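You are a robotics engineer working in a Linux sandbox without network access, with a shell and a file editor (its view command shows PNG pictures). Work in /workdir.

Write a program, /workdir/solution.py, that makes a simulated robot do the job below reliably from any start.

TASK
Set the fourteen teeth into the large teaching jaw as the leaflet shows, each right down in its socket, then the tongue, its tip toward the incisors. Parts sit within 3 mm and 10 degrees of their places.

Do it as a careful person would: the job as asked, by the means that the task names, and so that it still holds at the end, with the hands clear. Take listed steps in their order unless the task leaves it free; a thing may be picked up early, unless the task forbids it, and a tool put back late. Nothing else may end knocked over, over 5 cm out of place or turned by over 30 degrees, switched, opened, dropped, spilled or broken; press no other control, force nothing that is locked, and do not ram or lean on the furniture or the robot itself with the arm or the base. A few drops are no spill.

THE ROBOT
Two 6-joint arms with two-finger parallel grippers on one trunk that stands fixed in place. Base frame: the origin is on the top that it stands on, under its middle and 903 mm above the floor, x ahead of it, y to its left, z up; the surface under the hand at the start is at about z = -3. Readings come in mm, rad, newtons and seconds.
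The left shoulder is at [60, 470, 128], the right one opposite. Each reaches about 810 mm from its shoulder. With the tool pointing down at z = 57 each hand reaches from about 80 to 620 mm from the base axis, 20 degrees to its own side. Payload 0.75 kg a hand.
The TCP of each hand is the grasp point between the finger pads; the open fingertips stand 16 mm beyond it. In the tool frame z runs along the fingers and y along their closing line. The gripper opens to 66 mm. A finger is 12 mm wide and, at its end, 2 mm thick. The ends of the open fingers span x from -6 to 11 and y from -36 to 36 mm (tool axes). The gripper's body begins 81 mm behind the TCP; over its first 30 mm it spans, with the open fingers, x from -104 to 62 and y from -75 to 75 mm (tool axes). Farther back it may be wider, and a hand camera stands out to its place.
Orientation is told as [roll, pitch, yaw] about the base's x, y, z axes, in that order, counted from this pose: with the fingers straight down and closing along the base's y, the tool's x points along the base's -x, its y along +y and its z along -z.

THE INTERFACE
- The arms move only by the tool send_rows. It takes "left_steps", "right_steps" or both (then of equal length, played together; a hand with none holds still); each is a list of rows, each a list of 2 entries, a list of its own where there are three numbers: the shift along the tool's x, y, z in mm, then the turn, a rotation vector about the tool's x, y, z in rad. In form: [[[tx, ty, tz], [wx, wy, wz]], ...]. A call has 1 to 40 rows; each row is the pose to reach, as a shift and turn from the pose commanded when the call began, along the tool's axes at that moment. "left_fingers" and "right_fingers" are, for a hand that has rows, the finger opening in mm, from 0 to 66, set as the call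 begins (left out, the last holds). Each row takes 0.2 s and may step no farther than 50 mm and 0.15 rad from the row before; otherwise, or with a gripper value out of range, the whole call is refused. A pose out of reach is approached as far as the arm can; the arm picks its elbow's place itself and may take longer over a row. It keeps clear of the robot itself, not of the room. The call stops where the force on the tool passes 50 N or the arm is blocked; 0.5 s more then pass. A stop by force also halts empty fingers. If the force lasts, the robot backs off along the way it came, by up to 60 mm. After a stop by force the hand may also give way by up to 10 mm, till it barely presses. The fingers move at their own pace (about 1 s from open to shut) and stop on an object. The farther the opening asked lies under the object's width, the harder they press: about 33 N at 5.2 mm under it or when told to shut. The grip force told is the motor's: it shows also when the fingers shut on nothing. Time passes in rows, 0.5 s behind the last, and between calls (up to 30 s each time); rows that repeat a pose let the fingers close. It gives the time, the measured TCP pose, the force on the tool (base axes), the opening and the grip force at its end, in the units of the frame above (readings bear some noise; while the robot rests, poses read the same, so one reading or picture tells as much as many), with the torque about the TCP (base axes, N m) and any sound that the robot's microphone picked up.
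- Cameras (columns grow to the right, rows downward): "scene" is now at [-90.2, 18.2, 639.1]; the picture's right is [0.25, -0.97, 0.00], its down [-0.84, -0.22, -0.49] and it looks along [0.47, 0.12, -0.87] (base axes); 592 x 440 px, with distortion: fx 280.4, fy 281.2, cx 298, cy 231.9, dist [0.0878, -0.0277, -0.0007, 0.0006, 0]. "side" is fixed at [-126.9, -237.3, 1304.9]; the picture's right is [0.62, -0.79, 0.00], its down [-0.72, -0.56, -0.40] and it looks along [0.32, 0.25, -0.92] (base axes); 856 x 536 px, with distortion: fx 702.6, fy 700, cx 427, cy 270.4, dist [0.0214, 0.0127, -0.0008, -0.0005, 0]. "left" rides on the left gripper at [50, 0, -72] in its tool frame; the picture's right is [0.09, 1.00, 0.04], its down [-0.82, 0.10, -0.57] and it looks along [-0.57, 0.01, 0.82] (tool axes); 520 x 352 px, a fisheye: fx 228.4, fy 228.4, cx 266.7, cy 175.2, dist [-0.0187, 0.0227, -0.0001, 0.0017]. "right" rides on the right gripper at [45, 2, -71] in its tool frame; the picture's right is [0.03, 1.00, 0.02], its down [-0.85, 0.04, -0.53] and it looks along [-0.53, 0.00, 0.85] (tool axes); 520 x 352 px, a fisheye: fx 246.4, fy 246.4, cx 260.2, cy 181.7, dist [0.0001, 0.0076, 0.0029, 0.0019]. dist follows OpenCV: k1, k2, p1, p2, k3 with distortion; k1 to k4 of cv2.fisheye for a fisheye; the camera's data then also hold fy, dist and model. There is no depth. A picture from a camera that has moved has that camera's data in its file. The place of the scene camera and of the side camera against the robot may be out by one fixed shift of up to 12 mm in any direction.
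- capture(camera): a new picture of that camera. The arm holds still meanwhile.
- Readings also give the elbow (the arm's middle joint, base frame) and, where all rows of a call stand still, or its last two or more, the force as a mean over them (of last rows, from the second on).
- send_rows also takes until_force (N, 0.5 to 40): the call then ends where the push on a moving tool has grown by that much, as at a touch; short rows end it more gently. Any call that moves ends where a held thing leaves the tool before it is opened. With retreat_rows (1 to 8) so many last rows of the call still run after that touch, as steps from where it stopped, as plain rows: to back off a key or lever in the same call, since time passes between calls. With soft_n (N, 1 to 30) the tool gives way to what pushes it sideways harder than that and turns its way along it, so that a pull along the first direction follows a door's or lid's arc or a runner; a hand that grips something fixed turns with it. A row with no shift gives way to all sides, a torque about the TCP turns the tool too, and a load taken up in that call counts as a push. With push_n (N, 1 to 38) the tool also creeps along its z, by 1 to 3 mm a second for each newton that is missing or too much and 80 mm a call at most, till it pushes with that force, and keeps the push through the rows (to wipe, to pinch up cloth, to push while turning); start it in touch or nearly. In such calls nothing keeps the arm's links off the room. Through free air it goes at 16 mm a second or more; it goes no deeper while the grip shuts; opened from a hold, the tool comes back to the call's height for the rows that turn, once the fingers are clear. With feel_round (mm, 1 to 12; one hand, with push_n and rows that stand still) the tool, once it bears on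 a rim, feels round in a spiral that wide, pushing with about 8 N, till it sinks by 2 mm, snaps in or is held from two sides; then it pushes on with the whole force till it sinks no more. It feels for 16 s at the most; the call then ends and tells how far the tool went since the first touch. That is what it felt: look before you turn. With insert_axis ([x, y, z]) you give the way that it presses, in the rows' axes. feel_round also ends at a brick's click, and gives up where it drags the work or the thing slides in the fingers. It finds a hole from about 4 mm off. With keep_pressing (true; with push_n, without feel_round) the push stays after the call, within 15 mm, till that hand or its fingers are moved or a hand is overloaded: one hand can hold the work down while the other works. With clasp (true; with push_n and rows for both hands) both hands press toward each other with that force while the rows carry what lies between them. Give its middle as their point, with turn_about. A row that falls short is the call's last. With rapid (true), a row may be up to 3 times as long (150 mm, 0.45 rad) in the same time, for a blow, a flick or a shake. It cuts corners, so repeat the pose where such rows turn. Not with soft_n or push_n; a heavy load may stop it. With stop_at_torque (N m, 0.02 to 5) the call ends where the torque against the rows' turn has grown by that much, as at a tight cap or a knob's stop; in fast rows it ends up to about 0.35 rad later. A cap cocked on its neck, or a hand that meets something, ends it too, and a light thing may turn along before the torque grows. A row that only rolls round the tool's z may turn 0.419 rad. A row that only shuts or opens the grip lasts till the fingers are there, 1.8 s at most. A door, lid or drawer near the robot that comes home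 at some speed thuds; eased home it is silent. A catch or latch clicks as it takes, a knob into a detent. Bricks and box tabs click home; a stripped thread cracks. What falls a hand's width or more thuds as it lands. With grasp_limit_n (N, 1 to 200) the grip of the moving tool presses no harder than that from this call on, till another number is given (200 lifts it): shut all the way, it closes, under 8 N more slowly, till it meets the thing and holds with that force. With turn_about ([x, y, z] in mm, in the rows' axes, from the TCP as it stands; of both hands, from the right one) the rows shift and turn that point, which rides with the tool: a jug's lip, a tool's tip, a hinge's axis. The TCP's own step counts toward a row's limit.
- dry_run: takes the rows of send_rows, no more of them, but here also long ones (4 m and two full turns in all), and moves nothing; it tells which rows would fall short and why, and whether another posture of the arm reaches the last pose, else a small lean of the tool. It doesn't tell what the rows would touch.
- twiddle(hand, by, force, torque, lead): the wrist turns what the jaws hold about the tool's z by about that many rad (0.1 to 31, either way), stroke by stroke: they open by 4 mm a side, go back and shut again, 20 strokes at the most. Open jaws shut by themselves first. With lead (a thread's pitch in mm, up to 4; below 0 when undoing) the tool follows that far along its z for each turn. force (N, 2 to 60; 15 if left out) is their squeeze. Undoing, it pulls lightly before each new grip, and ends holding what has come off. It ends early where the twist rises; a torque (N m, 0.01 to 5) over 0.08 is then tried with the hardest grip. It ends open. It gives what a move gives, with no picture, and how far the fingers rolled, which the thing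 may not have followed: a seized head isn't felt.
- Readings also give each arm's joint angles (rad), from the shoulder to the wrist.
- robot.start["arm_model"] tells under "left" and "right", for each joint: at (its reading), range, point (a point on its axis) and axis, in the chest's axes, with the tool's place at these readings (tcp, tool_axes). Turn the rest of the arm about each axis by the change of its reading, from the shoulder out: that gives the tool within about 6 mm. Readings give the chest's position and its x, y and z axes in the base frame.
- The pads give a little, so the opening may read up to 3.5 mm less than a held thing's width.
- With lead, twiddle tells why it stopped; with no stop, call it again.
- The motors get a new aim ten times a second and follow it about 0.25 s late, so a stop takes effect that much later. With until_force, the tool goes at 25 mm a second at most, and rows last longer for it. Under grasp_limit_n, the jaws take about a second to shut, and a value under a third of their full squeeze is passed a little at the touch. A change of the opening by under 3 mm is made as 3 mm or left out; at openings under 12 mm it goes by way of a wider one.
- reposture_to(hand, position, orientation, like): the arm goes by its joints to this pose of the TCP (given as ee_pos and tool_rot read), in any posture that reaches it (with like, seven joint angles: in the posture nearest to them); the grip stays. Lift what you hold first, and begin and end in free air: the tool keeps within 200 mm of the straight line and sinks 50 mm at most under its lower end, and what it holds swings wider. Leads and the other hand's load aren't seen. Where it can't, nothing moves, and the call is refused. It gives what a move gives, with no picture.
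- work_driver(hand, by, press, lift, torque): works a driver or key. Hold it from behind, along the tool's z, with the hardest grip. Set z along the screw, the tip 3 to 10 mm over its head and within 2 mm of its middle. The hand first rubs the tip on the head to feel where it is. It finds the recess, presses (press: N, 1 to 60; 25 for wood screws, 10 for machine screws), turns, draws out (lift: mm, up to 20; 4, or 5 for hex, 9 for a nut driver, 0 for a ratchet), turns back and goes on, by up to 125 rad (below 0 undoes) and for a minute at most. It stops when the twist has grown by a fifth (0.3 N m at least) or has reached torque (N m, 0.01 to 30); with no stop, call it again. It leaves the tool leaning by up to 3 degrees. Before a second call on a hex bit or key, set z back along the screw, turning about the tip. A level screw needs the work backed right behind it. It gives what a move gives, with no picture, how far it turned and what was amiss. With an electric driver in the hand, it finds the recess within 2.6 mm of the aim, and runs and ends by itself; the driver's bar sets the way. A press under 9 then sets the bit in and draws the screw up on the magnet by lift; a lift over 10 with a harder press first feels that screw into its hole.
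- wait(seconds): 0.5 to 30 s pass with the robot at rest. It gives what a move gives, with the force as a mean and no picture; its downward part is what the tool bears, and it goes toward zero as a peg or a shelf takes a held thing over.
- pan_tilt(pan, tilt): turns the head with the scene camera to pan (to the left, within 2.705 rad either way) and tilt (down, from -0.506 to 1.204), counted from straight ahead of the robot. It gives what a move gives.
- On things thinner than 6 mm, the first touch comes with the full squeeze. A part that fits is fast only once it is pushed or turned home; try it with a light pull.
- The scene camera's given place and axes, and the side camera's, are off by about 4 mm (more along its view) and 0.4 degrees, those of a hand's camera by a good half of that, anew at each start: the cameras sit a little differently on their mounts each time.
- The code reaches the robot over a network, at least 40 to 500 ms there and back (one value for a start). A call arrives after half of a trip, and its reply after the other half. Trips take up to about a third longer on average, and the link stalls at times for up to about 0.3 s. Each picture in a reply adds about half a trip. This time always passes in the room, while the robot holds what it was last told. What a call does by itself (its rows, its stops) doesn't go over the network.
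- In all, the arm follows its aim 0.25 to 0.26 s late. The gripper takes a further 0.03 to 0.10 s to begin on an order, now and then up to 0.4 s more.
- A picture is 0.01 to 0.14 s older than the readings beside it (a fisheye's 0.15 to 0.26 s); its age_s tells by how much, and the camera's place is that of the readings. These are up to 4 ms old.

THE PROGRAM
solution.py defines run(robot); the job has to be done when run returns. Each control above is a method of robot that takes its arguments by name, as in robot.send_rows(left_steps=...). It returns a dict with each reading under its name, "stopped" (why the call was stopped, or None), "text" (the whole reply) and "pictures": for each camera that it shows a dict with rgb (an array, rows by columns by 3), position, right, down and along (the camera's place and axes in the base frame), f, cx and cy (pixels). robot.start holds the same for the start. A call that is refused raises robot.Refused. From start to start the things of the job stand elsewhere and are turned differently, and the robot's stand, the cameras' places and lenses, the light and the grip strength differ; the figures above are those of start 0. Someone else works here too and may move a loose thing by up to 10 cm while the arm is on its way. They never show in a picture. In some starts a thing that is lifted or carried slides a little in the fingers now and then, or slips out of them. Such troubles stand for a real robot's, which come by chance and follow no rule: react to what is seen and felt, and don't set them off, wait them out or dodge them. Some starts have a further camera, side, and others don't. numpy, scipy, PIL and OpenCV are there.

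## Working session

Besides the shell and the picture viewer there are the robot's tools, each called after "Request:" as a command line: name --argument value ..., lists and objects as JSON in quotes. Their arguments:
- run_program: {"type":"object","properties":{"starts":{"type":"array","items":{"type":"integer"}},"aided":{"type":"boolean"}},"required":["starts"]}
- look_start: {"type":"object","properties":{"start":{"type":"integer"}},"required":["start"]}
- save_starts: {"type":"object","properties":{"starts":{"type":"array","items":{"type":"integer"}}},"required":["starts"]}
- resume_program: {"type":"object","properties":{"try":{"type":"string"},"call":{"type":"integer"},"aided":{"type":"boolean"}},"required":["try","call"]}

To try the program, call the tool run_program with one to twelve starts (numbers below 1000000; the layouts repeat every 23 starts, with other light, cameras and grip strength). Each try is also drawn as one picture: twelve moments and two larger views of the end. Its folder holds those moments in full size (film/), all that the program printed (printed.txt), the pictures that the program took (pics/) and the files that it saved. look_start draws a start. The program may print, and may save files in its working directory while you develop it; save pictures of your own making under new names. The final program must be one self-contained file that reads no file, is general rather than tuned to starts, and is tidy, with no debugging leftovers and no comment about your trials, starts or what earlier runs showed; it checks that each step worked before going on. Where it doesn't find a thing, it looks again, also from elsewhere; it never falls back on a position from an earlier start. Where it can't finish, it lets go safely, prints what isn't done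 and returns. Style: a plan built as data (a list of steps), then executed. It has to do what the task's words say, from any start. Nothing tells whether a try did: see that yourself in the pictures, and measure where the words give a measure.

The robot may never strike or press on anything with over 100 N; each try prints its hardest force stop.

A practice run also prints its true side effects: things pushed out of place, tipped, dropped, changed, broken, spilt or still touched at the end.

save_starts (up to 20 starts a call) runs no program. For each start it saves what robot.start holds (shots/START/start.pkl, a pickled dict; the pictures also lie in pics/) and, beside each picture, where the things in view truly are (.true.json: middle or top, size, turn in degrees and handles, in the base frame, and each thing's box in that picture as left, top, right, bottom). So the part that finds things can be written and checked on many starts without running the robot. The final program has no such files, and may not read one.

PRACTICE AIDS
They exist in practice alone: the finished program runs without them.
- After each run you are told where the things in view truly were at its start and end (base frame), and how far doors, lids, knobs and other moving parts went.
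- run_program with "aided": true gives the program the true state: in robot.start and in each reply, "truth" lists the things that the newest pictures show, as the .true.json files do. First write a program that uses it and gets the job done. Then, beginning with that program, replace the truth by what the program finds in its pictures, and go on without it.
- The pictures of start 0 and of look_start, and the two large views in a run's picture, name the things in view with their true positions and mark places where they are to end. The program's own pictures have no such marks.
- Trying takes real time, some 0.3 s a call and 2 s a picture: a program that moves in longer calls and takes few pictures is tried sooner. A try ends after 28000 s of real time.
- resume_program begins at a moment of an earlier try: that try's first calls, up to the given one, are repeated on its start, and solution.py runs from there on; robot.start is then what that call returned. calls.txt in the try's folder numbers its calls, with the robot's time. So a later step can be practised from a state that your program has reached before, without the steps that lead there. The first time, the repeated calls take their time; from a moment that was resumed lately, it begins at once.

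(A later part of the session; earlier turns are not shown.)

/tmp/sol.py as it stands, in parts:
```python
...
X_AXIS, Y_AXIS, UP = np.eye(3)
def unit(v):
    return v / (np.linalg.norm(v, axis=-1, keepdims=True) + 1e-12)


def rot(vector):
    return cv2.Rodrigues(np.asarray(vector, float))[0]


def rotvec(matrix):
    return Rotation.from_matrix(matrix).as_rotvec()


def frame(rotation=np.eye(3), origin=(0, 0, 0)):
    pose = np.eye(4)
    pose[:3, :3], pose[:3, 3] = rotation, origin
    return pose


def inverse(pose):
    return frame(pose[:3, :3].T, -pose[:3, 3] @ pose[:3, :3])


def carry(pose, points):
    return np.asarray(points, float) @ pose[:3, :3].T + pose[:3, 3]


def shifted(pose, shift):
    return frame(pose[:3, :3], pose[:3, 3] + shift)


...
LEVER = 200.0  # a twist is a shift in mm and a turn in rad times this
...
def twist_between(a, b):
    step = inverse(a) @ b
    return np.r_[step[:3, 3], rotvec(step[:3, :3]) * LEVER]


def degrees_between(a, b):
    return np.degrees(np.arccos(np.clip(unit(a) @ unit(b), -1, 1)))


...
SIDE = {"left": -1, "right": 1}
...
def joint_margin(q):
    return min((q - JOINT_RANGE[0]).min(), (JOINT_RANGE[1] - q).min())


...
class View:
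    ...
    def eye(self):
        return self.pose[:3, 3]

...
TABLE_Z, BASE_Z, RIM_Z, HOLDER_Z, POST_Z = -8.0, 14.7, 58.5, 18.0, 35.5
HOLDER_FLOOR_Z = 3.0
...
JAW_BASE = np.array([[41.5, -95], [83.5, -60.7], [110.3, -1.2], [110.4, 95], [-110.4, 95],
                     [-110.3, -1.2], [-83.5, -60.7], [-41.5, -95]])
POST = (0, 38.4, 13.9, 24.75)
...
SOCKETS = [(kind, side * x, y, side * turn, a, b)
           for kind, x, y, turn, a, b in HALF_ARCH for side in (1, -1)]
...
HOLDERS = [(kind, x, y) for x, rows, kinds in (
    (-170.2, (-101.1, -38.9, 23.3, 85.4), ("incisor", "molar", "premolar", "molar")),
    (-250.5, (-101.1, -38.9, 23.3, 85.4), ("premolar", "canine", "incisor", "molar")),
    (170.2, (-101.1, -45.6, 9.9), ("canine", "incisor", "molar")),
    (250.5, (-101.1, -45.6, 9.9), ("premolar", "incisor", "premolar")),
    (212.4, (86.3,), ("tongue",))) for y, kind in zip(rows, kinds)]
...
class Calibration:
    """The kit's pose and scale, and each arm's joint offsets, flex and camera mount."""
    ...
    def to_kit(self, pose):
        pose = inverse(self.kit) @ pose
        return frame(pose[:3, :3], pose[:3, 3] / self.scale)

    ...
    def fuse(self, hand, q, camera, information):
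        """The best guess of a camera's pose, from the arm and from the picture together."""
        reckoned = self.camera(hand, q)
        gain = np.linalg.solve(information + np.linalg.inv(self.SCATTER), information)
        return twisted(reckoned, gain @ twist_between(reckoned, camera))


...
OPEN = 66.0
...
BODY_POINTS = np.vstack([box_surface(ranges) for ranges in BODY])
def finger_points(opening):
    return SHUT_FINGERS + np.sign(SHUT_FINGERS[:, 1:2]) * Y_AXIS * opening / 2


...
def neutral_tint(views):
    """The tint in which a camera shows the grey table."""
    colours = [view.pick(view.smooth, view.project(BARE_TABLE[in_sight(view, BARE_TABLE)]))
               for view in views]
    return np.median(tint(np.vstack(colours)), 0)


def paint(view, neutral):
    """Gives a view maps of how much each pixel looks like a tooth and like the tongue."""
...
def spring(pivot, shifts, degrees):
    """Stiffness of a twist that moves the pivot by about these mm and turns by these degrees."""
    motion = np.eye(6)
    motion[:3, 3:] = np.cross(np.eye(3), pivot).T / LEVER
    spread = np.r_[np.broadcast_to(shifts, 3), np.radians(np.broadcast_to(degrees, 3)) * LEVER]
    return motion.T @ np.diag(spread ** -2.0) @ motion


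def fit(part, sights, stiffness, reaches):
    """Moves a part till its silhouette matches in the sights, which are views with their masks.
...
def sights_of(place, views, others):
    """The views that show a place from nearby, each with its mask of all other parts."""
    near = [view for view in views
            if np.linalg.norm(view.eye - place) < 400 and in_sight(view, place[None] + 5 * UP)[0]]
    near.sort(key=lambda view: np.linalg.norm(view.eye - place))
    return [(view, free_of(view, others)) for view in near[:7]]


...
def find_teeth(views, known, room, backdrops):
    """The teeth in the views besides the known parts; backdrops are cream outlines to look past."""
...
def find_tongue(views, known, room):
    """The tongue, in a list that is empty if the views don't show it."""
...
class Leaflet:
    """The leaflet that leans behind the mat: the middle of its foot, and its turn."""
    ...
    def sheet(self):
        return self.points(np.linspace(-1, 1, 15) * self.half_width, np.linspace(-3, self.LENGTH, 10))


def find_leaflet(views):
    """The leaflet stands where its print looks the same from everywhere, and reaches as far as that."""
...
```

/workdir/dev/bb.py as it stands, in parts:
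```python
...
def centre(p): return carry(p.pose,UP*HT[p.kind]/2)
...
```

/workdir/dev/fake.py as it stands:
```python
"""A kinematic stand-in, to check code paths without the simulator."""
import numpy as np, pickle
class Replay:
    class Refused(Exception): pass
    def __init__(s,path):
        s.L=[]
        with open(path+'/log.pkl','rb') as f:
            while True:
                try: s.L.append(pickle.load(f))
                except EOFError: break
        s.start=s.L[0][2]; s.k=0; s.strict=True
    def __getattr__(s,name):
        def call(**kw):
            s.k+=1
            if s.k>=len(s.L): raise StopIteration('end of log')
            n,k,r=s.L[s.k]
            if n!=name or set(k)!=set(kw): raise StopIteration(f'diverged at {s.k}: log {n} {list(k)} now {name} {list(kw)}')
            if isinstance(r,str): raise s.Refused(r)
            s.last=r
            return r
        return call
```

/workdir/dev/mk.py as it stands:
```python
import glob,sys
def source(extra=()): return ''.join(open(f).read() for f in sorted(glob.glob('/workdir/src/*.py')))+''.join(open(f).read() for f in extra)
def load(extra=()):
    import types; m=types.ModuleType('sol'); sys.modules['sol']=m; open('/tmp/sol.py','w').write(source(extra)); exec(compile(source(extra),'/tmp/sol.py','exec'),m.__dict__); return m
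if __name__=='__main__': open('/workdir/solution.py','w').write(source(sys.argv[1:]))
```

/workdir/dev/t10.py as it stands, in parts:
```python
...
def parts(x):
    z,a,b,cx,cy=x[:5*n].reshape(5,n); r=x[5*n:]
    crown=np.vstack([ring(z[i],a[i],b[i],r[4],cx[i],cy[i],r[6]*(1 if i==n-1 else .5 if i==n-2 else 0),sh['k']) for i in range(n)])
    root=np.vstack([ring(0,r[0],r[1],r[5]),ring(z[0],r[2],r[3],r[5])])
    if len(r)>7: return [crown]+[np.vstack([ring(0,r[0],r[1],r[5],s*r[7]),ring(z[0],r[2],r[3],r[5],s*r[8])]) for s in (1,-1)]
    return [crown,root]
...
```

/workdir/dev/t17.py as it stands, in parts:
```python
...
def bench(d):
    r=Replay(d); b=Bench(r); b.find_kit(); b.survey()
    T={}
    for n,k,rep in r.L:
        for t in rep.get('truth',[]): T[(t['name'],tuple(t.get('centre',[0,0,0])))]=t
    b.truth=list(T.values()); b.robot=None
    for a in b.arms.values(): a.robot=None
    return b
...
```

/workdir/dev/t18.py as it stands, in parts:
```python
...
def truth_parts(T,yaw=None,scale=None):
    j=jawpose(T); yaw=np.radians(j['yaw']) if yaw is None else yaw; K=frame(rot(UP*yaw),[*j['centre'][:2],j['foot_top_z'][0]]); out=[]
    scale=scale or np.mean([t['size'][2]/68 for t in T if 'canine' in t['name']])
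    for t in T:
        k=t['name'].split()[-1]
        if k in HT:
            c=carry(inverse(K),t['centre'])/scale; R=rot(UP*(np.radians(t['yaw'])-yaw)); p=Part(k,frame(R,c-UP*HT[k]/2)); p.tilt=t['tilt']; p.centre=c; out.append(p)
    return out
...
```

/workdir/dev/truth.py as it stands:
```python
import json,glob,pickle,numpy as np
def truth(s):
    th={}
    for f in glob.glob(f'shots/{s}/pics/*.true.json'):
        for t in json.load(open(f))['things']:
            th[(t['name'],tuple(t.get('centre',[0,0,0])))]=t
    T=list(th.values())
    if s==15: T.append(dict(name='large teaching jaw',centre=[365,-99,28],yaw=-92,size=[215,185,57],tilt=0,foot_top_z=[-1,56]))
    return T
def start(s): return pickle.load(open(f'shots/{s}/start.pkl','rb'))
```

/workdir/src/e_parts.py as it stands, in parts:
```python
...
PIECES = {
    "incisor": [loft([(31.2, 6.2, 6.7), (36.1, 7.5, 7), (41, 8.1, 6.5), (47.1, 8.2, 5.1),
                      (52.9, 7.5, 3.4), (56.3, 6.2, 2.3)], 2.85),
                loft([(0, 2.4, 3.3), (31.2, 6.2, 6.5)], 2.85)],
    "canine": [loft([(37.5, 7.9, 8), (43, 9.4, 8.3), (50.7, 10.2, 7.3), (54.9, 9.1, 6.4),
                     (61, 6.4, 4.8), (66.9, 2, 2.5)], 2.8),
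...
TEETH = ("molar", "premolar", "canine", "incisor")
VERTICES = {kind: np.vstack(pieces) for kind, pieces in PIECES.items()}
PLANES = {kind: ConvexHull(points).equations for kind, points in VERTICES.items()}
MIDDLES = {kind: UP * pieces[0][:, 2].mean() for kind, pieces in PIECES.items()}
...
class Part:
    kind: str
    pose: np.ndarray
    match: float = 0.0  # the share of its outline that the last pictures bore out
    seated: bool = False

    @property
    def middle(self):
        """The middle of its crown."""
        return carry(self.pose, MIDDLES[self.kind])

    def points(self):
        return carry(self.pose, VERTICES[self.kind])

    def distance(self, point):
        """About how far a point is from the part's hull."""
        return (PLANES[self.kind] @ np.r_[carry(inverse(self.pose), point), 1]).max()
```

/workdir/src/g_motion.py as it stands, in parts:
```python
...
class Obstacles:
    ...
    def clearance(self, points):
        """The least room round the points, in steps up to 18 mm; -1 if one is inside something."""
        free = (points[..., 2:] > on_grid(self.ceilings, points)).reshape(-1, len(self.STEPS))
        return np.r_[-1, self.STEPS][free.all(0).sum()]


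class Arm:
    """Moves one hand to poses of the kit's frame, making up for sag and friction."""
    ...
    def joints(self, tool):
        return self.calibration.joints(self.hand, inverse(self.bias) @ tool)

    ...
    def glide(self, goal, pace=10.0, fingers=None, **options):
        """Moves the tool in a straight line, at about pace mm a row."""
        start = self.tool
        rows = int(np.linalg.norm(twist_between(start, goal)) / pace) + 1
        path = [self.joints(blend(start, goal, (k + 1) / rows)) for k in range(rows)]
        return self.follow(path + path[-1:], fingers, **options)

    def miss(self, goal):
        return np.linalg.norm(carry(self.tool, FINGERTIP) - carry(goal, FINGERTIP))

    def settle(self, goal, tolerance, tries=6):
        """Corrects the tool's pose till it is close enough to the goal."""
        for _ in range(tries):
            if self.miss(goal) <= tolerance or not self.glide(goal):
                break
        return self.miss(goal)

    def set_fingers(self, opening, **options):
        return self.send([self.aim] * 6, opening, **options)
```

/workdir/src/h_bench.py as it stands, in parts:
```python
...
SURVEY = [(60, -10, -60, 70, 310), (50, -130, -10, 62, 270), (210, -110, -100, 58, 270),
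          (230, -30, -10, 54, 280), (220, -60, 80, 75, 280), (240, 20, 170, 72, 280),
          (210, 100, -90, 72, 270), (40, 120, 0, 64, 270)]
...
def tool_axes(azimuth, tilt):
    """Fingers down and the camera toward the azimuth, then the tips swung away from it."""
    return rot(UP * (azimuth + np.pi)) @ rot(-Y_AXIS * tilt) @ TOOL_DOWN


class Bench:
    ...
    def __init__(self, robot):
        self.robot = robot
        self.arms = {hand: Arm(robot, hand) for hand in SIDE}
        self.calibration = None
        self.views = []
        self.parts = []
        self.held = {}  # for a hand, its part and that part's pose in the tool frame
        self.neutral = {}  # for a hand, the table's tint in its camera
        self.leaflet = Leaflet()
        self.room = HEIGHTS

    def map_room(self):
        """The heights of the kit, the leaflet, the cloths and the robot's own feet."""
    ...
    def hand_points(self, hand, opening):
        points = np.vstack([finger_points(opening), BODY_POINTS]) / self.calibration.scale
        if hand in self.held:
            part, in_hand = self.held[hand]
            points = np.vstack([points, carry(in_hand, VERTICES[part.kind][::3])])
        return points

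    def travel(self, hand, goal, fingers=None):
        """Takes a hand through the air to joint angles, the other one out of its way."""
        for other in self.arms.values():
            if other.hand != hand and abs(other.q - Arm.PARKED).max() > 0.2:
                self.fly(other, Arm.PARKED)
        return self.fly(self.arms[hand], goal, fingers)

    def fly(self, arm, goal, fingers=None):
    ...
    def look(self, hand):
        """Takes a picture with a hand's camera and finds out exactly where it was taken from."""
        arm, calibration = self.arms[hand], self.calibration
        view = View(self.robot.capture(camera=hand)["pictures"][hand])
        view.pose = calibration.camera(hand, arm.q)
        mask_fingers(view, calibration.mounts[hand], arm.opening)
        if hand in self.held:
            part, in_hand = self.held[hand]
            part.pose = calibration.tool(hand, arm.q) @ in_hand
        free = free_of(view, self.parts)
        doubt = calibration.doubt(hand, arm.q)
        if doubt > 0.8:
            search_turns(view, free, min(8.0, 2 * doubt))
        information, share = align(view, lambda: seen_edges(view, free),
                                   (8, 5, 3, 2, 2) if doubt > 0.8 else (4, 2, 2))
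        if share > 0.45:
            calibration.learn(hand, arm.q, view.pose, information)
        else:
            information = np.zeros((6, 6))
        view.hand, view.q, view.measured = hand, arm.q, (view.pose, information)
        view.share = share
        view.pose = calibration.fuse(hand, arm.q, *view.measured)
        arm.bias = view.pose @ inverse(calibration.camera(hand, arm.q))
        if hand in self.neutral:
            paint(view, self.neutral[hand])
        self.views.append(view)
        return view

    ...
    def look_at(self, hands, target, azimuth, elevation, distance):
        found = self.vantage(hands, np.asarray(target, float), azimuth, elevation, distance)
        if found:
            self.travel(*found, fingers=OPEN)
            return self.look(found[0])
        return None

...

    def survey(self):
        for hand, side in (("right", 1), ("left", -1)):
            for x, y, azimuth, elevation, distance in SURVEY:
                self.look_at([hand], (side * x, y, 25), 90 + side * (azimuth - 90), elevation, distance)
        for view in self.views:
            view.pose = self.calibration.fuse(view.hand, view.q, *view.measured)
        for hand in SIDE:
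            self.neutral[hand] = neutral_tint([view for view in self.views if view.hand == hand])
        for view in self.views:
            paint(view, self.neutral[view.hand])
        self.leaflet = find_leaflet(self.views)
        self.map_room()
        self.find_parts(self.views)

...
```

```bash
cd /workdir && python3 - <<'E'
import sys; sys.path.insert(0,'dev')
from fake import *
for d,cs in (('010_start12',[(320,238),(380,236),(324,50),(305,-46),(296,21)]),('010_start19',[(321,-211),(277,283),(271,-241),(307,93),(301,-6),(282,61)]),('010_start0',[(257,207),(328,89)])):
    r=Replay('runs/'+d); 
    for c in cs:
        o=[]; t=0
        for n,kw,rep in r.L:
            t=rep.get('time_s',t)
            for x in rep.get('truth',[]):
                if 'centre' in x and np.hypot(x['centre'][0]-c[0],x['centre'][1]-c[1])<3 and x['centre'][2]<63 and (not o or o[-1][1:]!=(int(x['yaw']),x['tilt'])): o.append((int(t),int(x['yaw']),x['tilt']))
        print(d,c,o[:14])
from t18 import *
for s in range(23):
    for p in truth_parts(truth(s)):
        h=[k for k,x,y in HOLDERS if np.hypot(p.centre[0]-x,p.centre[1]-y)<8]
        if (h and (p.kind=='molar' or h[0]!=p.kind)) or (p.kind=='tongue' and not h): print(s,p.kind,h,p.pose[:3,3],round(np.degrees(np.arctan2(p.pose[1,0],p.pose[0,0]))),p.tilt,end='; ')
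E
```

```text
010_start12 (320, 238) [(0, 65, 0), (171, 70, 0), (173, 71, 0), (187, 72, 0), (188, 73, 0), (189, 76, 0)]
010_start12 (380, 236) [(0, 54, 0), (171, 52, 0), (186, 51, 0), (187, 49, 0), (188, 48, 0), (189, 47, 0), (298, 46, 0)]
010_start12 (324, 50) [(295, -147, 1), (298, -147, 0)]
010_start12 (305, -46) [(345, 131, 1), (349, 130, 1), (352, 131, 0)]
010_start12 (296, 21) [(405, 58, 1), (406, 58, 2), (408, 59, 1), (411, 59, 0), (445, 60, 0)]
010_start19 (321, -211) [(0, -9, 0), (156, -2, 0), (176, -1, 0), (177, 3, 0)]
010_start19 (277, 283) [(0, 94, 0), (401, 95, 0), (433, 94, 0)]
010_start19 (271, -241) [(0, -178, 0)]
010_start19 (307, 93) [(254, -141, 1), (255, -141, 0)]
010_start19 (301, -6) [(302, 140, 1), (303, 140, 0)]
010_start19 (282, 61) [(354, 71, 1), (359, 71, 0)]
010_start0 (257, 207) [(0, -117, 0), (150, -114, 0), (152, -110, 0), (163, -109, 0), (164, -108, 0), (166, -105, 0)]
010_start0 (328, 89) [(231, 32, 0), (232, 31, 0), (235, 32, 0)]
1 molar ['molar'] [-170.56  -41.      3.75] -10 0; 2 molar ['molar'] [169.85   7.27   3.18] -173 0; 2 tongue [] [165.03 101.88  -0.17] 144 0; 3 molar ['molar'] [-169.51  -38.79    3.86] 168 0; 4 molar ['molar'] [-169.78  -39.01    2.48] -9 0; 5 molar ['molar'] [170.05   9.16   2.75] -2 0; 5 molar ['molar'] [-170.48   85.1     2.75] 180 0; 6 molar ['molar'] [170.27  10.39   2.17] 91 0; 8 molar ['molar'] [170.45  10.06   2.75] 90 0; 9 molar ['molar'] [172.48   9.29   4.09] -170 0; 13 molar ['molar'] [171.62  11.08   2.75] 90 0; 13 molar ['molar'] [-172.22   85.33    3.75] -168 0; 13 molar ['molar'] [-172.15  -40.15    2.75] -173 0; 14 molar ['molar'] [170.49  11.06   2.75] 7 0; 15 molar ['molar'] [-169.94   83.76    5.69] -160 0; 15 tongue [] [261.88 117.39   0.17] 170 0; 16 molar ['molar'] [-171.01   84.79    2.33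] 90 0; 17 molar ['molar'] [-171.21  -39.39    3.32] -171 0; 18 molar ['molar'] [169.66   8.13   2.75] 172 0; 20 molar ['molar'] [170.87   8.98   2.75] -7 0; 21 molar ['molar'] [-171.52   84.24    5.21] -15 0; 22 molar ['molar'] [169.86   7.89   4.3 ] -170 0; 22 molar ['molar'] [-170.47  -37.52    3.32] 173 0; 
```

```bash
cd /workdir && cat > src/i_planner.py <<'E'
# ---------------------------------------------------------------------- choosing a move

SEAT_Z = {"incisor": 27.7, "canine": 20.8, "premolar": 25.2, "molar": 28.7, "tongue": 17.7}
PAD = np.array([3, 0, 11])  # where the fingers pinch, in the tool frame
# bare spots of the table where a part can be laid down to be taken anew
SPOTS = [(x, -190) for x in range(-240, 241, 60)]


@dataclass(eq=False)
class Place:
    """A pose in which a part can be left, and how deep it is then sunk into a hole."""

    pose: np.ndarray
    depth: float


@dataclass(eq=False)
class Seat:
    """Where a part is to end."""

    name: str
    kind: str
    pose: np.ndarray

    def places(self):
        spins, rim = ((0,), POST_Z) if self.kind == "tongue" else ((0, np.pi), RIM_Z)
        return [Place(self.pose @ frame(rot(UP * spin)), rim - self.pose[2, 3]) for spin in spins]

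    def holds(self, part):
        return part.kind == self.kind and any(
            np.linalg.norm(part.middle - carry(place.pose, MIDDLES[part.kind])) < 2.4
            and np.linalg.norm(rotvec(place.pose[:3, :3].T @ part.pose[:3, :3])) < np.radians(8)
            for place in self.places())


SEATS = [Seat(f"{'right' if x > 0 else 'left'} {kind} in socket {7 - k // 2} from the front", kind,
              frame(rot(UP * turn), (x, y, SEAT_Z[kind])))
         for k, (kind, x, y, turn, _, _) in enumerate(SOCKETS)]
SEATS.append(Seat("tongue", "tongue", frame(rot(-UP * np.pi / 2), (*POST[:2], SEAT_Z["tongue"]))))


@dataclass(eq=False)
class Grip:
    hand: str
    tool: np.ndarray  # in the part's frame
    width: float
    cost: float = 0.0
    square: bool = True  # flat on two sides, so that the part's turn in it is certain


def pinch(kind, axes):
    """The tool's pose with these axes where it pinches a crown, and the width between the pads."""
    crown = PIECES[kind][0] @ axes
    weights = [np.exp((side * crown[:, 1] - (side * crown[:, 1]).max()) / 0.4) for side in (1, -1)]
    touches = np.array([weight @ crown / weight.sum() for weight in weights])
    if kind == "tongue":
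        touches += np.outer(-8 - touches @ axes[0], axes[0])
    point = np.r_[touches[:, :2].mean(0), touches[:, 2].max()]
    return frame(axes, axes @ (point - PAD)), np.ptp(crown[:, 1])


def grips_for(part):
    if part.kind == "tongue":
        ways = product((0, 180), range(-60, 61, 10), (0, -20, 20, -40, 40))
    else:
        spins = [0, 90, 180, 270]
        if part.pose[2, 2] < 0.95:
            level = np.degrees(np.arctan2(part.pose[2, 1], part.pose[2, 0]))
            spins += [level, level + 180]
        ways = product(spins, range(-120, 121, 10), [0])
    grips = []
    for spin, tilt, lean in ways:
        tool, width = pinch(part.kind, rot(X_AXIS * np.radians(lean)) @ tool_axes(*np.radians([spin, tilt])))
        cost = ((tilt - 8) / 35) ** 2 + (lean / 15) ** 2 + 0.4 * (spin % 180 == 90)
        grips += [Grip(hand, tool, width, min(cost, 2 + cost / 4), spin % 90 == 0) for hand in SIDE]
    return grips


@dataclass(eq=False)
class Move:
    part: Part
    grip: Grip
    place: Place
    cost: float


def way_out(tool):
    """The way up that keeps a part between the open fingers."""
    return unit(UP - tool[:3, 1] * tool[2, 1])


class Planner:
    """Finds the next move on a part's best route to one of the goals.

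    A route may lead by way of holders or of the bare table, to change the hand or the grip.
    """

    RELAY_COST = 3.0

    def __init__(self, bench, part, goals, held=None):
        """held is the grip in which the part already is, if any."""
        self.part, self.calibration = part, bench.calibration
        self.others = [other for other in bench.parts if other is not part]
        self.obstacles = bench.obstacles(without=[part])
        self.grips = grips_for(part) + ([held] if held else [])
        if held:
            self.taking = np.where([grip is held for grip in self.grips], 0, np.inf)
        else:
            self.taking = self.strains(part.pose, 4)
        # for each grip: the cost from holding the part in it on, and where to leave it first
        self.onward = np.full(len(self.grips), np.inf)
        self.first = np.full(len(self.grips), None)
        self.relays = []
        crooked = np.where([grip.square for grip in self.grips], 0, np.inf)
        for place in filter(self.vacant, goals):
            self.offer(place, self.strains(shifted(place.pose, 3 * UP), 2.5) + crooked)

    def offer(self, place, costs):
        self.first[costs < self.onward] = place
        self.onward = np.minimum(costs, self.onward)

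    def vacant(self, place):
        points = carry(place.pose, VERTICES[self.part.kind][::4])
        if not place.depth:
            return self.obstacles.clearance(points + 12.5 * UP) >= 12
        return all(other.distance(points + lift * UP).min() > -1.5 for other in self.others for lift in (0, 20, 40))

    def strain(self, grip, pose, gap):
        """How awkward a grip is at a pose, with the fingers opened by a gap on each side."""
        tool, scale = pose @ grip.tool, self.calibration.scale
        if tool[2, 2] > -0.2 or abs(tool[2, 1]) > 0.72:
            return np.inf
        margin = min(joint_margin(self.calibration.joints(grip.hand, shifted(tool, UP * lift)))
                     for lift in (0, 42))
        if margin < 0.03:
            return np.inf
        fingers = np.vstack([finger_points(grip.width * scale + extra) for extra in (0, 2 * gap)])
        finger_room = self.obstacles.clearance(carry(tool, fingers / scale))
        body_room = self.obstacles.clearance(carry(tool, BODY_POINTS / scale))
        if finger_room < 0 or body_room < 5:
            return np.inf
        return 3 / (finger_room + 0.7) + 15 / body_room + 0.15 / margin

    def strains(self, pose, gap):
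        return np.array([self.strain(grip, pose, gap) + grip.cost / 2 for grip in self.grips])

    def allow(self, places):
        """Lets routes also lead by way of these places."""
        self.relays += [(place, self.strains(place.pose, 4)) for place in filter(self.vacant, places)]
        for place, strains in self.relays * 2:
            self.offer(place, strains + self.RELAY_COST + (strains + self.onward).min())

    def best_move(self, whims=0.0):
        costs = self.taking + self.onward + whims
        return Move(self.part, self.grips[costs.argmin()], self.first[costs.argmin()], costs.min())


def holder_places(part):
    turns = {"tongue": (0, 180), "molar": (0, 90, 180, 270)}.get(part.kind, range(0, 360, 30))
    return [Place(frame(rot(UP * np.radians(turn)), (x, y, HOLDER_FLOOR_Z)), HOLDER_Z - HOLDER_FLOOR_Z)
            for kind, x, y in HOLDERS if kind == part.kind for turn in turns]


def table_places(part):
    """The tongue stands on its peg there; a tooth lies, on the side that is now its lower one."""
    axes = np.eye(3)
    if part.kind != "tongue":
        upper = unit(np.r_[part.pose[2, :2], 0]) if part.pose[2, 2] < 0.95 else Y_AXIS
        axes = rot(np.cross(upper, UP) * np.radians(76 if part.kind == "molar" else 82))
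    height = TABLE_Z + 0.5 - (VERTICES[part.kind] @ axes[2]).min()
    turned = [rot(UP * turn) @ axes for turn in np.radians(range(0, 360, 45))]
    return [Place(frame(axes, (*(spot - axes[:2, 2] * 30), height)), 0) for spot in SPOTS for axes in turned]


E
python3 - <<'E'
s=open('/workdir/src/e_parts.py').read()
s=s.replace("    seated: bool = False\n","")
s=s.replace('''    def distance(self, point):
        """About how far a point is from the part's hull."""
        return (PLANES[self.kind] @ np.r_[carry(inverse(self.pose), point), 1]).max()''','''    def distance(self, points):
        """About how far points are outside the part's hull."""
        planes = PLANES[self.kind]
        return (carry(inverse(self.pose), points) @ planes[:, :3].T + planes[:, 3]).max(-1)''')
open('/workdir/src/e_parts.py','w').write(s)

s=open('/workdir/src/h_bench.py').read()
s=s.replace("        self.views = []\n","").replace("        self.views.append(view)\n","")
s=s.replace("        self.parts = []\n","        self.parts = []\n        self.findable = len(SOCKETS) + 1  # how many parts are worth looking for\n")
s=s[:s.index('    def survey(self)')]+'''    def tour(self, turn=0):
        """Pictures of the whole table; turn shifts their directions by some degrees."""
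        views = [self.look_at([hand], (side * x, y, 25), 90 + side * (azimuth - 90) + turn, elevation, distance)
                 for hand, side in (("right", 1), ("left", -1)) for x, y, azimuth, elevation, distance in SURVEY]
        return list(filter(None, views))

    def survey(self):
        """Calibrates the arms and finds the leaflet and the parts."""
        views = self.tour()
        for hand in SIDE:
            self.neutral[hand] = neutral_tint([view for view in views if view.hand == hand])
        for view in views:
            view.pose = self.calibration.fuse(view.hand, view.q, *view.measured)
            paint(view, self.neutral[view.hand])
        self.leaflet = find_leaflet(views)
        self.map_room()
        self.complete_stock(views)
        return bool(self.parts)

    def confirm(self, part, views, shift=0.7, degrees=2.0):
        """Refines a part's pose; False if the views show that it isn't there."""
        seen = Part(part.kind, part.pose)
        sights = sights_of(part.middle, views, [other for other in self.parts if other is not part])
        share, count = fit(seen, sights, spring(MIDDLES[part.kind], shift, degrees), (7, 5, 3, 2, 2))
        moved = np.linalg.norm(seen.middle - part.middle)
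        note("confirm", part.kind, len(sights), share, count, moved)
        if share > 0.4 and moved < 2.5 + shift:
            part.pose = seen.pose
            return True
        return count < 20

    def take_stock(self, views):
        """Forgets the parts that the views show to be gone, and adds those that they show anew."""
        self.parts = [part for part in self.parts if self.confirm(part, views)]
        if not any(part.kind == "tongue" for part in self.parts):
            self.parts += find_tongue(views, self.parts, self.room)
        if sum(part.kind in TEETH for part in self.parts) < len(SOCKETS):
            jaw_base = np.array([[*corner * 1.02, z] for corner in JAW_BASE for z in (0, BASE_Z)])
            self.parts += find_teeth(views, self.parts, self.room, [self.leaflet.sheet(), jaw_base])
        note("stock", len(views), len(self.parts), *self.parts)

    def complete_stock(self, views):
        """Takes stock, with more and more pictures as long as parts are missing."""
        self.take_stock(views)
        for turn in (40, -70):
            if len(self.parts) < self.findable:
                views = views + self.tour(turn)
                self.take_stock(views)
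        self.findable = len(self.parts)

    def search(self, hand, place):
        """Takes stock round a place where something wasn't as expected."""
        hands = sorted(SIDE, key=lambda other: other != hand)
        views = [self.look_at(hands, (*place[:2], 25), azimuth, 60, 240) for azimuth in (-90, -10, 90, 190)]
        self.complete_stock(list(filter(None, views)))


'''
s=s.replace('''    def travel(self''','''    def above(self, hand, tool, opening):
        """Joint angles over a pose of the tool, just high enough to be clear of everything."""
        obstacles, points = self.obstacles(), self.hand_points(hand, opening)
        q = self.calibration.joints(hand, tool)
        for _ in range(15):
            if obstacles.clearance(carry(self.calibration.tool(hand, q), points)) < 12:
                q[1] -= 0.015
        return q

    def travel(self''')
open('/workdir/src/h_bench.py','w').write(s)
s=open('/workdir/src/g_motion.py').read()
s=s.replace("[self.aim] * 6","[self.aim] * 4")
open('/workdir/src/g_motion.py','w').write(s)
E
cat > src/j_job.py <<'E'
# ------------------------------------------------------------------------------ the job

GRIP_FORCE = 20.0
PAD_GIVE = 1.3  # by which the opening reads less than a held part's width


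class Job(Bench):
    """The steps of the plan."""

    def __init__(self, robot):
        super().__init__(robot)
        self.random = np.random.default_rng(0)

    def open_seats(self, kind):
        return [seat for seat in SEATS if seat.kind == kind and not any(map(seat.holds, self.parts))]

    def loose_parts(self):
        return [part for part in self.parts if not any(seat.holds(part) for seat in SEATS)]

    def choose(self, wishes, setbacks):
        """The easiest move for any of the (part, goals); after setbacks, others get a chance too."""
        planners = [Planner(self, part, goals) for part, goals in wishes]
        whims = [self.random.uniform(0, min(setbacks, 4), len(planner.grips)) for planner in planners]
        for relays, good_enough in ((None, 7), (holder_places, 22), (table_places, np.inf)):
            for planner in planners if relays else ():
                planner.allow(relays(planner.part))
            moves = [planner.best_move(whim) for planner, whim in zip(planners, whims)]
            if any(move.cost < good_enough for move in moves):
                return min(moves, key=lambda move: move.cost)
        return None

    def next_move(self, kind, setbacks):
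        """A move that brings a part of this kind on, or else takes another out of its way."""
        seats, loose = self.open_seats(kind), self.loose_parts()
        wanted = [part for part in loose if part.kind == kind]
        move = self.choose([(part, [place for seat in seats for place in seat.places()]) for part in wanted], setbacks)
        if move or not wanted:
            return move
        spots = np.array([thing.pose[:3, 3] for thing in seats + wanted])
        near = [part for part in loose if part.distance(spots).min() < 50]
        return self.choose([(part, [place for place in holder_places(part)
                                    if np.linalg.norm(spots - place.pose[:3, 3], axis=1).min() > 70])
                            for part in near], setbacks)

    def back_out(self, arm, fingers=None):
        if fingers is not None:
            arm.set_fingers(fingers)
        arm.glide(shifted(arm.tool, way_out(arm.tool) * 40), 8)

    def take(self, part, grip):
        """Grasps and lifts a part; False if it isn't where it was, or the fingers didn't get it."""
        hand, arm, scale = grip.hand, self.arms[grip.hand], self.calibration.scale

        def goal(back=0.0):
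            tool = part.pose @ grip.tool
            return shifted(tool, way_out(tool) * back)

        obstacles = self.obstacles(without=[part])
        opening = max(np.minimum(grip.width * scale + np.array([14, 11, 8]), OPEN), key=lambda opening: min(
            obstacles.clearance(carry(goal(4), finger_points(opening) / scale)), 3))
        if not (self.travel(hand, self.above(hand, goal(38), opening), opening)
                and self.confirm(part, [self.look(hand)])):
            return False
        arm.glide(goal(30))
        arm.settle(goal(30), 1.8)
        arm.glide(goal(), 7)
        if not self.confirm(part, [self.look(hand)]) or arm.settle(goal(), 1.1) > 3:
            self.back_out(arm)
            return False
        arm.set_fingers(0, grasp_limit_n=GRIP_FORCE)
        note("closed", arm.miss(goal()), arm.opening, grip.width * scale)
        if abs(arm.opening + PAD_GIVE - grip.width * scale) > 2.5 + 0.1 * grip.width:
            self.back_out(arm, opening)
            return False
        self.held[hand] = (part, inverse(arm.tool) @ part.pose)
        self.back_out(arm)
        return True

    def track(self, hand):
        """Measures how the held part sits in the fingers; gives the share of its outline that matches."""
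        arm, view = self.arms[hand], self.look(hand)
        part, in_hand = self.held[hand]
        sights = [(view, view.free)]
        for swings, slides in (([0], [(0, 0, 0)]), (range(-60, 61, 15), list(product((-5, 0, 5), [0], (-5, 0, 5))))):
            guesses = []
            for swing, slide in product(swings, slides):
                slip = frame(rot(Y_AXIS * np.radians(swing)), PAD + slide) @ frame(origin=-PAD)
                guess = Part(part.kind, arm.tool @ slip @ in_hand)
                share, _ = fit(guess, sights, spring(MIDDLES[part.kind], 1, (5, 5, 2)), (10, 7, 5, 3, 2, 2))
                guess.match = share - abs(swing) / 1000 - np.linalg.norm(slide) / 200
                guesses.append(guess)
            best = max(guesses, key=lambda guess: guess.match)
            note("track", best.match, arm.opening, inverse(arm.tool @ in_hand @ frame(origin=MIDDLES[part.kind])) @ best.pose @ frame(origin=MIDDLES[part.kind]))
            if best.match > 0.6:
                break
        if best.match > 0.35:
            self.held[hand] = (part, inverse(arm.tool) @ best.pose)
        return best.match

    def still_held(self, hand):
        if self.arms[hand].opening < 5:
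            self.held.pop(hand, None)
        return hand in self.held

    def tool_for(self, hand, place, height):
        return shifted(place.pose, UP * height) @ inverse(self.held[hand][1])

    def bring(self, move):
        """Carries the held part over its place, or over another if it has slid too far for that."""
        hand, place = move.grip.hand, move.place
        arm, planned = self.arms[hand], move.grip
        for _ in range(4):
            self.travel(hand, self.above(hand, self.tool_for(hand, place, place.depth + 12), arm.opening))
            if not self.still_held(hand):
                return None
            self.track(hand)
            grip = Grip(hand, inverse(self.held[hand][1]), planned.width, square=planned.square)
            slip = twist_between(planned.tool, grip.tool)
            if np.linalg.norm(slip[:3]) > 3.5 or np.linalg.norm(slip[3:]) > LEVER * np.radians(7):
                goals = [goal for seat in self.open_seats(move.part.kind) for goal in seat.places()]
                planner = Planner(self, move.part, goals, grip)
                if np.isinf(planner.strain(grip, shifted(place.pose, 4 * UP), 2)):
                    planner.allow(holder_places(move.part) + table_places(move.part))
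                    place, planned = planner.best_move().place or place, grip
                    note("replanned", place.pose)
                    continue
            arm.glide(self.tool_for(hand, place, place.depth + 4), 8)
            if self.still_held(hand):
                self.track(hand)
                if arm.settle(self.tool_for(hand, place, place.depth + 3), 1.2) < 2.5 and self.still_held(hand):
                    return place
            if hand not in self.held:
                return None
        return place

    def leave(self, hand, place):
        """Lowers the held part into its place and lets go; False if it isn't seen there afterward."""
        arm, (part, in_hand) = self.arms[hand], self.held[hand]
        arm.glide(self.tool_for(hand, place, 0), 5, in_air=False)
        for push in (2.5, 4.5) if place.depth else ():
            arm.glide(self.tool_for(hand, place, -push), 5, in_air=False)
            note("pressed", inverse(place.pose) @ arm.tool @ in_hand, arm.reply[hand + "_contact_force"][2])
        del self.held[hand]
        part.pose = place.pose
        self.back_out(arm, arm.opening + PAD_GIVE + 5)
        views = [self.look(hand)]
        azimuth = np.degrees(np.arctan2(*(views[0].eye - part.middle)[1::-1]))
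        views.append(self.look_at([hand], part.middle, azimuth - 70 * SIDE[hand] * np.sign(-arm.q[5]), 52, 170))
        there = self.confirm(part, list(filter(None, views)), 2, 4)
        note("left", inverse(place.pose @ frame(origin=MIDDLES[part.kind])) @ part.pose @ frame(origin=MIDDLES[part.kind]))
        return there

    def make(self, move):
        """Makes a move; if it fails, finds out where the parts are now."""
        hand = move.grip.hand
        note("==", move.part, hand, "y", move.grip.tool[:3, 1], "tilt", np.degrees(np.arctan2(-move.grip.tool[2, 0], -move.grip.tool[2, 2])), "to", move.place.pose, move.cost)
        place = self.take(move.part, move.grip) and self.bring(move)
        if place and self.leave(hand, place):
            return True
        note("FAILED")
        self.parts.remove(move.part)
        self.search(hand, self.arms[hand].tool[:3, 3])
        return False

    def set_parts(self, kind):
        """Fills all seats of one kind."""
        setbacks = 0
        for _ in range(8 + 4 * len(self.open_seats(kind))):
            move = self.open_seats(kind) and self.next_move(kind, setbacks)
            if not move:
                break
            setbacks = 0 if self.make(move) else setbacks + 1
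        return not self.open_seats(kind)

    def stand_back(self):
        for arm in self.arms.values():
            self.fly(arm, Arm.PARKED)


PLAN = [("find the mat with the jaw", Job.find_kit, ()),
        ("find the teeth and the tongue", Job.survey, ()),
        ("set the molars", Job.set_parts, ("molar",)),
        ("set the premolars", Job.set_parts, ("premolar",)),
        ("set the canines", Job.set_parts, ("canine",)),
        ("set the incisors", Job.set_parts, ("incisor",)),
        ("set the tongue", Job.set_parts, ("tongue",))]


def run(robot):
    job = Job(robot)
    for name, step, arguments in PLAN:
        if not step(job, *arguments):
            print("Could not", name)
    job.stand_back()
E
cat > dev/log.py <<'E'


# ======== development only
import pickle, time, traceback
np.set_printoptions(precision=1, suppress=True, linewidth=200)
class Logged:
    def __init__(s, robot):
        s.r=robot; s.start=robot.start; s.Refused=robot.Refused; s.k=0; s.t0=time.time()
        s.f=open('log.pkl','wb'); pickle.dump(('start',{},s.start),s.f)
    def __getattr__(s, name):
        def call(**kw):
            s.k+=1
            try: r=getattr(s.r,name)(**kw)
            except s.Refused as e:
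                pickle.dump((name,kw,str(e)),s.f); s.f.flush(); note('REFUSED',name,str(e)); raise
            pickle.dump((name,kw,r),s.f); s.f.flush(); s.last=r
            if r.get('stopped'): note('STOPPED',name,r['stopped'])
            return r
        return call
def show(x):
    if isinstance(x,Part): return '%s(%.0f %.0f %.0f t%.0f m%.2f)'%(x.kind[:3],*x.middle,degrees_between(x.pose[:3,2],UP),x.match)
    if isinstance(x,np.ndarray) and x.shape==(4,4): return '[%.1f %.1f %.1f|%.0f %.0f %.0f]'%(*x[:3,3],*np.degrees(rotvec(x[:3,:3])))
    if isinstance(x,(float,np.floating)): return '%.2f'%x
    return str(x)
def note(*a):
    print(note.robot.k if note.robot else '',*map(show,a),file=note.f,flush=True)
note.robot=None; note.f=None
main=run
def run(robot):
    robot=note.robot=Logged(robot); note.f=open('notes.txt','w')
    try: main(robot)
    except Exception: traceback.print_exc()
    print('real',round(time.time()-robot.t0),'cpu',round(time.process_time()))
E
cat > dev/rp.py <<'E'
"""replay a run's log with the current sources: rp.py run_dir [main.py]"""
import sys,traceback; sys.path.insert(0,'dev')
import mk; from fake import Replay
def replay(d,extra=()):
    S=mk.load(['dev/log.py',*extra]); r=S.note.robot=Replay(d)
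    try: S.main(r)
    except StopIteration as e: print(e)
    return S,r
if __name__=='__main__': replay(sys.argv[1],sys.argv[2:])
E
cat > dev/t22.py <<'E'
"""plan only, on the true layouts"""
import sys,time; sys.path.insert(0,'dev')
import mk; S=mk.load(['dev/log.py']); from sol import *
from truth import *
HT=dict(incisor=57,canine=68,premolar=58,molar=52.5,tongue=45)
class R: pass
def job_for(s,shift=(0,0,0)):
    T=truth(s); r=R(); r.start=start(s); job=Job(r); j=[t for t in T if 'jaw' in t['name']][0]; yaw=np.radians(j['yaw'])
    K=frame(rot(UP*yaw),[*j['centre'][:2],j['foot_top_z'][0]]); c=job.calibration=Calibration(K,{h:(np.eye(4),np.zeros((6,6))) for h in SIDE})
    c.values[4]=np.mean([t['size'][2]/68 for t in T if 'canine' in t['name']])
    for t in T:
        k=t['name'].split()[-1]
        if k in HT:
            P=c.to_kit(frame(rot(UP*np.radians(t['yaw'])),t['centre'])); A=P[:3,:3]; p=P[:3,3]
            if t['tilt']>10:
                d=np.array([np.sign(p[0]),0,0]) if abs(p[0])>300 else np.array([0,np.sign(p[1]),0]); a=max([A[:,0],-A[:,0],A[:,1],-A[:,1]],key=lambda a:a@d) if k=='molar' else d
                A=rot(np.cross(UP,a)*np.radians(t['tilt']))@A
            job.parts.append(Part(k,frame(A,p-A[:,2]*HT[k]/2)))
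    job.leaflet=Leaflet(0,160,0,222)
    for t in T:
        if 'leaflet' in t['name']:
            P=c.to_kit(frame(rot(UP*np.radians(t['yaw'])),t['centre'])); job.leaflet=Leaflet(P[0,3],P[1,3]-t['size'][1]/2/c.scale-5,np.arctan2(P[1,0],P[0,0]),222)
    c.values[:3]+=shift; job.map_room(); return job
def dry(job):
    out=''
    for kind in (*TEETH,'tongue'):
        for _ in range(14):
            if not job.open_seats(kind) or not any(p.kind==kind for p in job.loose_parts()): break
            m=job.next_move(kind,0)
            if not m: out+=f' STUCK {[show(p) for p in job.loose_parts() if p.kind==kind]}'; break
            tilt=np.degrees(np.arctan2(-m.grip.tool[2,0],-m.grip.tool[2,2])); m.part.pose=m.place.pose
            out+=' %s%s%s%.0f%s:%.0f'%(m.part.kind[0],m.grip.hand[0].upper(),'x' if abs(m.grip.tool[0,1])>.9 else '',tilt,'T' if not m.place.depth else 'H' if m.place.pose[2,3]<4 else '',m.cost)
    return out
if __name__=='__main__':
  for s in map(int,sys.argv[1:]):
    t0=time.time(); job=job_for(s); print(s,len(job.parts),job.calibration.values[:2],dry(job),round(time.time()-t0),flush=True)
E
export OMP_NUM_THREADS=1; (python3 dev/t22.py $(seq 0 11) > /tmp/a.txt 2>&1 &  python3 dev/t22.py $(seq 12 22) > /tmp/b.txt 2>&1; wait); cat /tmp/a.txt /tmp/b.txt
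```

```text
0 15 [357.  31.]  mL10:3 mR10:3 mL10:3 mL30:5 pL10:3 pR10:3 pL10:3 pLx-70T:21 pRx50H:11 pR10:3 cL-0:3 cR-0:4 iLx10:3 iL-0:3 iR-0:4 iR10:4 tR30:5 17
1 15 [359. -46.]  mR10:3 mL10:3 mL10:3 mL-0H:9 mR30:3 pR-0:3 pL10:3 pR10:3 pR10:3 cL-0:4 cR-0:4 iRx10:3 iR-0:3 iL-0:4 iL10:4 tR10:3 11
2 15 [342.  42.]  mL10:3 mR10:3 mL-0:3 mR30:5 pL-0:3 pR10:3 pL-0:3 pR10:4 cL-0:3 cR-0:4 iLx10:3 iL-0:3 iR-0:4 iR10:4 tR10:8 11
3 15 [346. -80.]  mR10:3 mL20:3 mL20:3 mL-0H:9 mR20:3 pR10:3 pR10:3 pR20:3 pL10:5 cR-0:4 cL10:4 iRx10:3 iR-0:3 iR-10:4 iL20:4 tR10:3 11
4 15 [353. -45.]  mL10:3 mL10:3 mR30:3 mRx30H:9 mR-0:3 pR10:3 pR10:3 pL10:3 pL10H:11 pL40:5 cR-0:3 cL-0:3 iRx10:3 iR-0:3 iL10:3 iL-0:4 tR10:3 13
5 15 [358. -36.]  mR10:3 mL10:3 mL10:3 mL110T:16 mR-30:5 pR10:3 pL10:3 pR10:3 pL10:3 cR-0:3 cL-0:4 iRx10:3 iR-0:3 iL-0:4 iL10:4 tR10:3 14
6 15 [360. -53.]  mR10:3 mL10:3 mL10:3 mR30:4 pR10:3 pR10:3 pR10:3 pL20:4 cR-0:3 cL-0:4 iRx10:3 iR-0:3 iL-0:4 iL20:4 tR10:3 11
7 15 [354. -75.]  mRx-0:3 mL20:3 mL20:3 mR40:5 pR10:3 pR10:3 pL10:3 pL50:7 cR-0:4 cL10:5 iRx10:3 iR-0:3 iL20:4 iL20:5 tR-0:3 11
8 15 [348. -74.]  mR10:3 mR20:3 mL-10:3 STUCK ['mol(-25 163 7 t77 m0.00)'] pR10:3 pR10:3 pL10:3 pL10H:10 pR30:4 cR-0:4 cL10:4 iRx10:3 iR-0:3 iR10:4 iL20:5 tR10:3 18
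9 15 [354.   5.]  mR10:3 mL10:3 mL10:3 mL40:5 pL-0:3 pR20:3 pL10:3 pR10:7 cR-0:4 cL-0:4 iRx20:3 iL-0:4 iR-0:4 iL-0:4 tR20:3 13
10 15 [312.  13.]  mL-0:3 mR-0:3 mL-0:3 mR-0:3 pL10:3 pR10:3 pL10:3 pR10:3 cL-0:3 cR-0:4 iLx10:3 iR-0:3 iL10:4 iR10:4 tR10:3 12
11 15 [356. -25.]  mR-0:3 mL10:3 mL10:3 mLx10H:9 mR30:4 pL10:3 pR10:3 pR10:3 pLx-80T:27 pLx50H:11 pL10:3 cL-0:3 cR-0:4 iRx10:3 iR-0:3 iL-0:4 iL10:4 tR10:3 18
12 15 [350.  -6.]  mL10:3 mR-0:3 mL10:3 mL-40:6 pL10:3 pL10:3 pRx10:4 STUCK ['pre(339 -38 13 t68 m0.00)'] cL-0:3 cR-0:3 iLx10:3 iL-0:4 iR-0:4 iR-0:4 tR10:3 20
13 15 [363. -69.]  mR10:3 mR10:3 mL20:3 mL20:3 pR10:3 pR10:3 pL10:3 pR-40:7 cR-0:3 cL10:4 iRx10:3 iR-0:3 iL20:4 iL20:5 tR10:3 11
14 15 [371. -29.]  mR10:3 mL10:3 mL10:3 mLx-90T:21 mRx40H:10 mR10:3 pR10:3 pL10:3 pL10:3 pR50H:11 pR10:3 cL-0:4 cR-0:4 iRx10:3 iR-0:3 iL-0:4 iL10:4 tR10:3 16
15 15 [365. -99.]  mR10:3 mR10:3 mLx20:3 mL30:4 pR10:3 pLx20:3 pL50:8 pR50H:11 pR-0:3 cR-0:3 cRx40H:12 cR-0:4 iRx10:3 iR-0:3 iR-10:4 iL20:7 tR-0:3 19
16 15 [340. -75.]  mR-0:3 mL20:3 mL20:3 mR30:5 pR10:3 pR10:3 pL10:4 STUCK ['pre(-18 169 2 t82 m0.00)'] cR-0:3 cL-0:4 iRx10:3 iR-0:3 iR10:4 iL20:5 tR10:3 20
17 15 [358. -68.]  mR10:3 mL20:3 mL20:3 mR-20:4 pR10:3 pR10:3 pL10:3 pL-0H:10 pR30:4 cR-0:3 cL-0:4 iRx10:3 iR-0:3 iL10:4 iR20:4 tR10:3 12
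18 15 [372. -14.]  mR10:3 mL10:3 mL10:3 mRx50H:12 mR10:3 pR-0:3 pL10:3 pL10:3 pLx-100T:23 pRx50H:11 pR-0:3 cR-0:3 cL-0:3 iRx10:3 iR-0:3 iL-0:4 iL10:4 tR20:3 18
19 15 [341.  40.]  mL10:3 mL-0:3 mL20:3 mLx90T:22 mRx40H:10 mR10:3 pL10:3 pR10:3 pL10:3 pR10:3 cL-0:3 cR-0:4 iLx10:3 iL-0:3 iR-0:4 iR10:4 tR-20:4 15
20 15 [348. -73.]  mR10:3 mR10:3 mL20:3 mL20:3 pR10:3 pR10:3 pR-10:3 pL10:3 cR-0:3 cL-0:4 iRx10:3 iR-0:3 iL20:5 iL20:5 tR-0:3 11
21 15 [334.   9.]  mR-0:3 mL10:3 mL-0:3 mL40:6 pL10:3 pR10:3 pL10:3 pRx10H:9 pR-0:3 cL-0:3 cR-10:5 iRx10:3 iL-0:3 iR10:3 iL10:4 tR20:3 13
22 15 [337. -70.]  mR10:3 mL10:3 mL20:3 mL-0H:8 mR20:3 pR10:3 pR10:3 pR-0:3 pL-10:3 cR-0:3 cL-0:4 iRx10:3 iR-0:3 iR10:4 iL20:5 tR10:3 12
```

```bash
cd /workdir && export OMP_NUM_THREADS=1; python3 dev/rp.py runs/010_start12 2>&1 | cut -c1-300 | tail; python3 dev/mk.py dev/log.py
```

```text
41 stock 16 15 ton(212 86 32 t1 m0.85) mol(207 8 41 t1 m0.79) mol(-329 2 33 t1 m0.83) mol(-210 67 41 t0 m0.80) pre(305 56 38 t1 m0.75) pre(340 -40 14 t67 m0.79) can(165 -127 52 t0 m0.75) pre(-262 132 37 t1 m0.68) inc(179 -70 44 t1 m0.75) inc(224 -55 44 t1 m0.74) mol(-125 -72 40 t1 m0.82) inc(-150 -1
41 == mol(207 8 41 t1 m0.79) right y [0. 1. 0.] tilt -0.00 to [75.6 17.6 28.7|-0 -0 -104] 2.64
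44 confirm molar 1 0.84 64 0.35
diverged at 45: log send_rows ['right_fingers', 'right_steps'] now send_rows ['right_steps']
```

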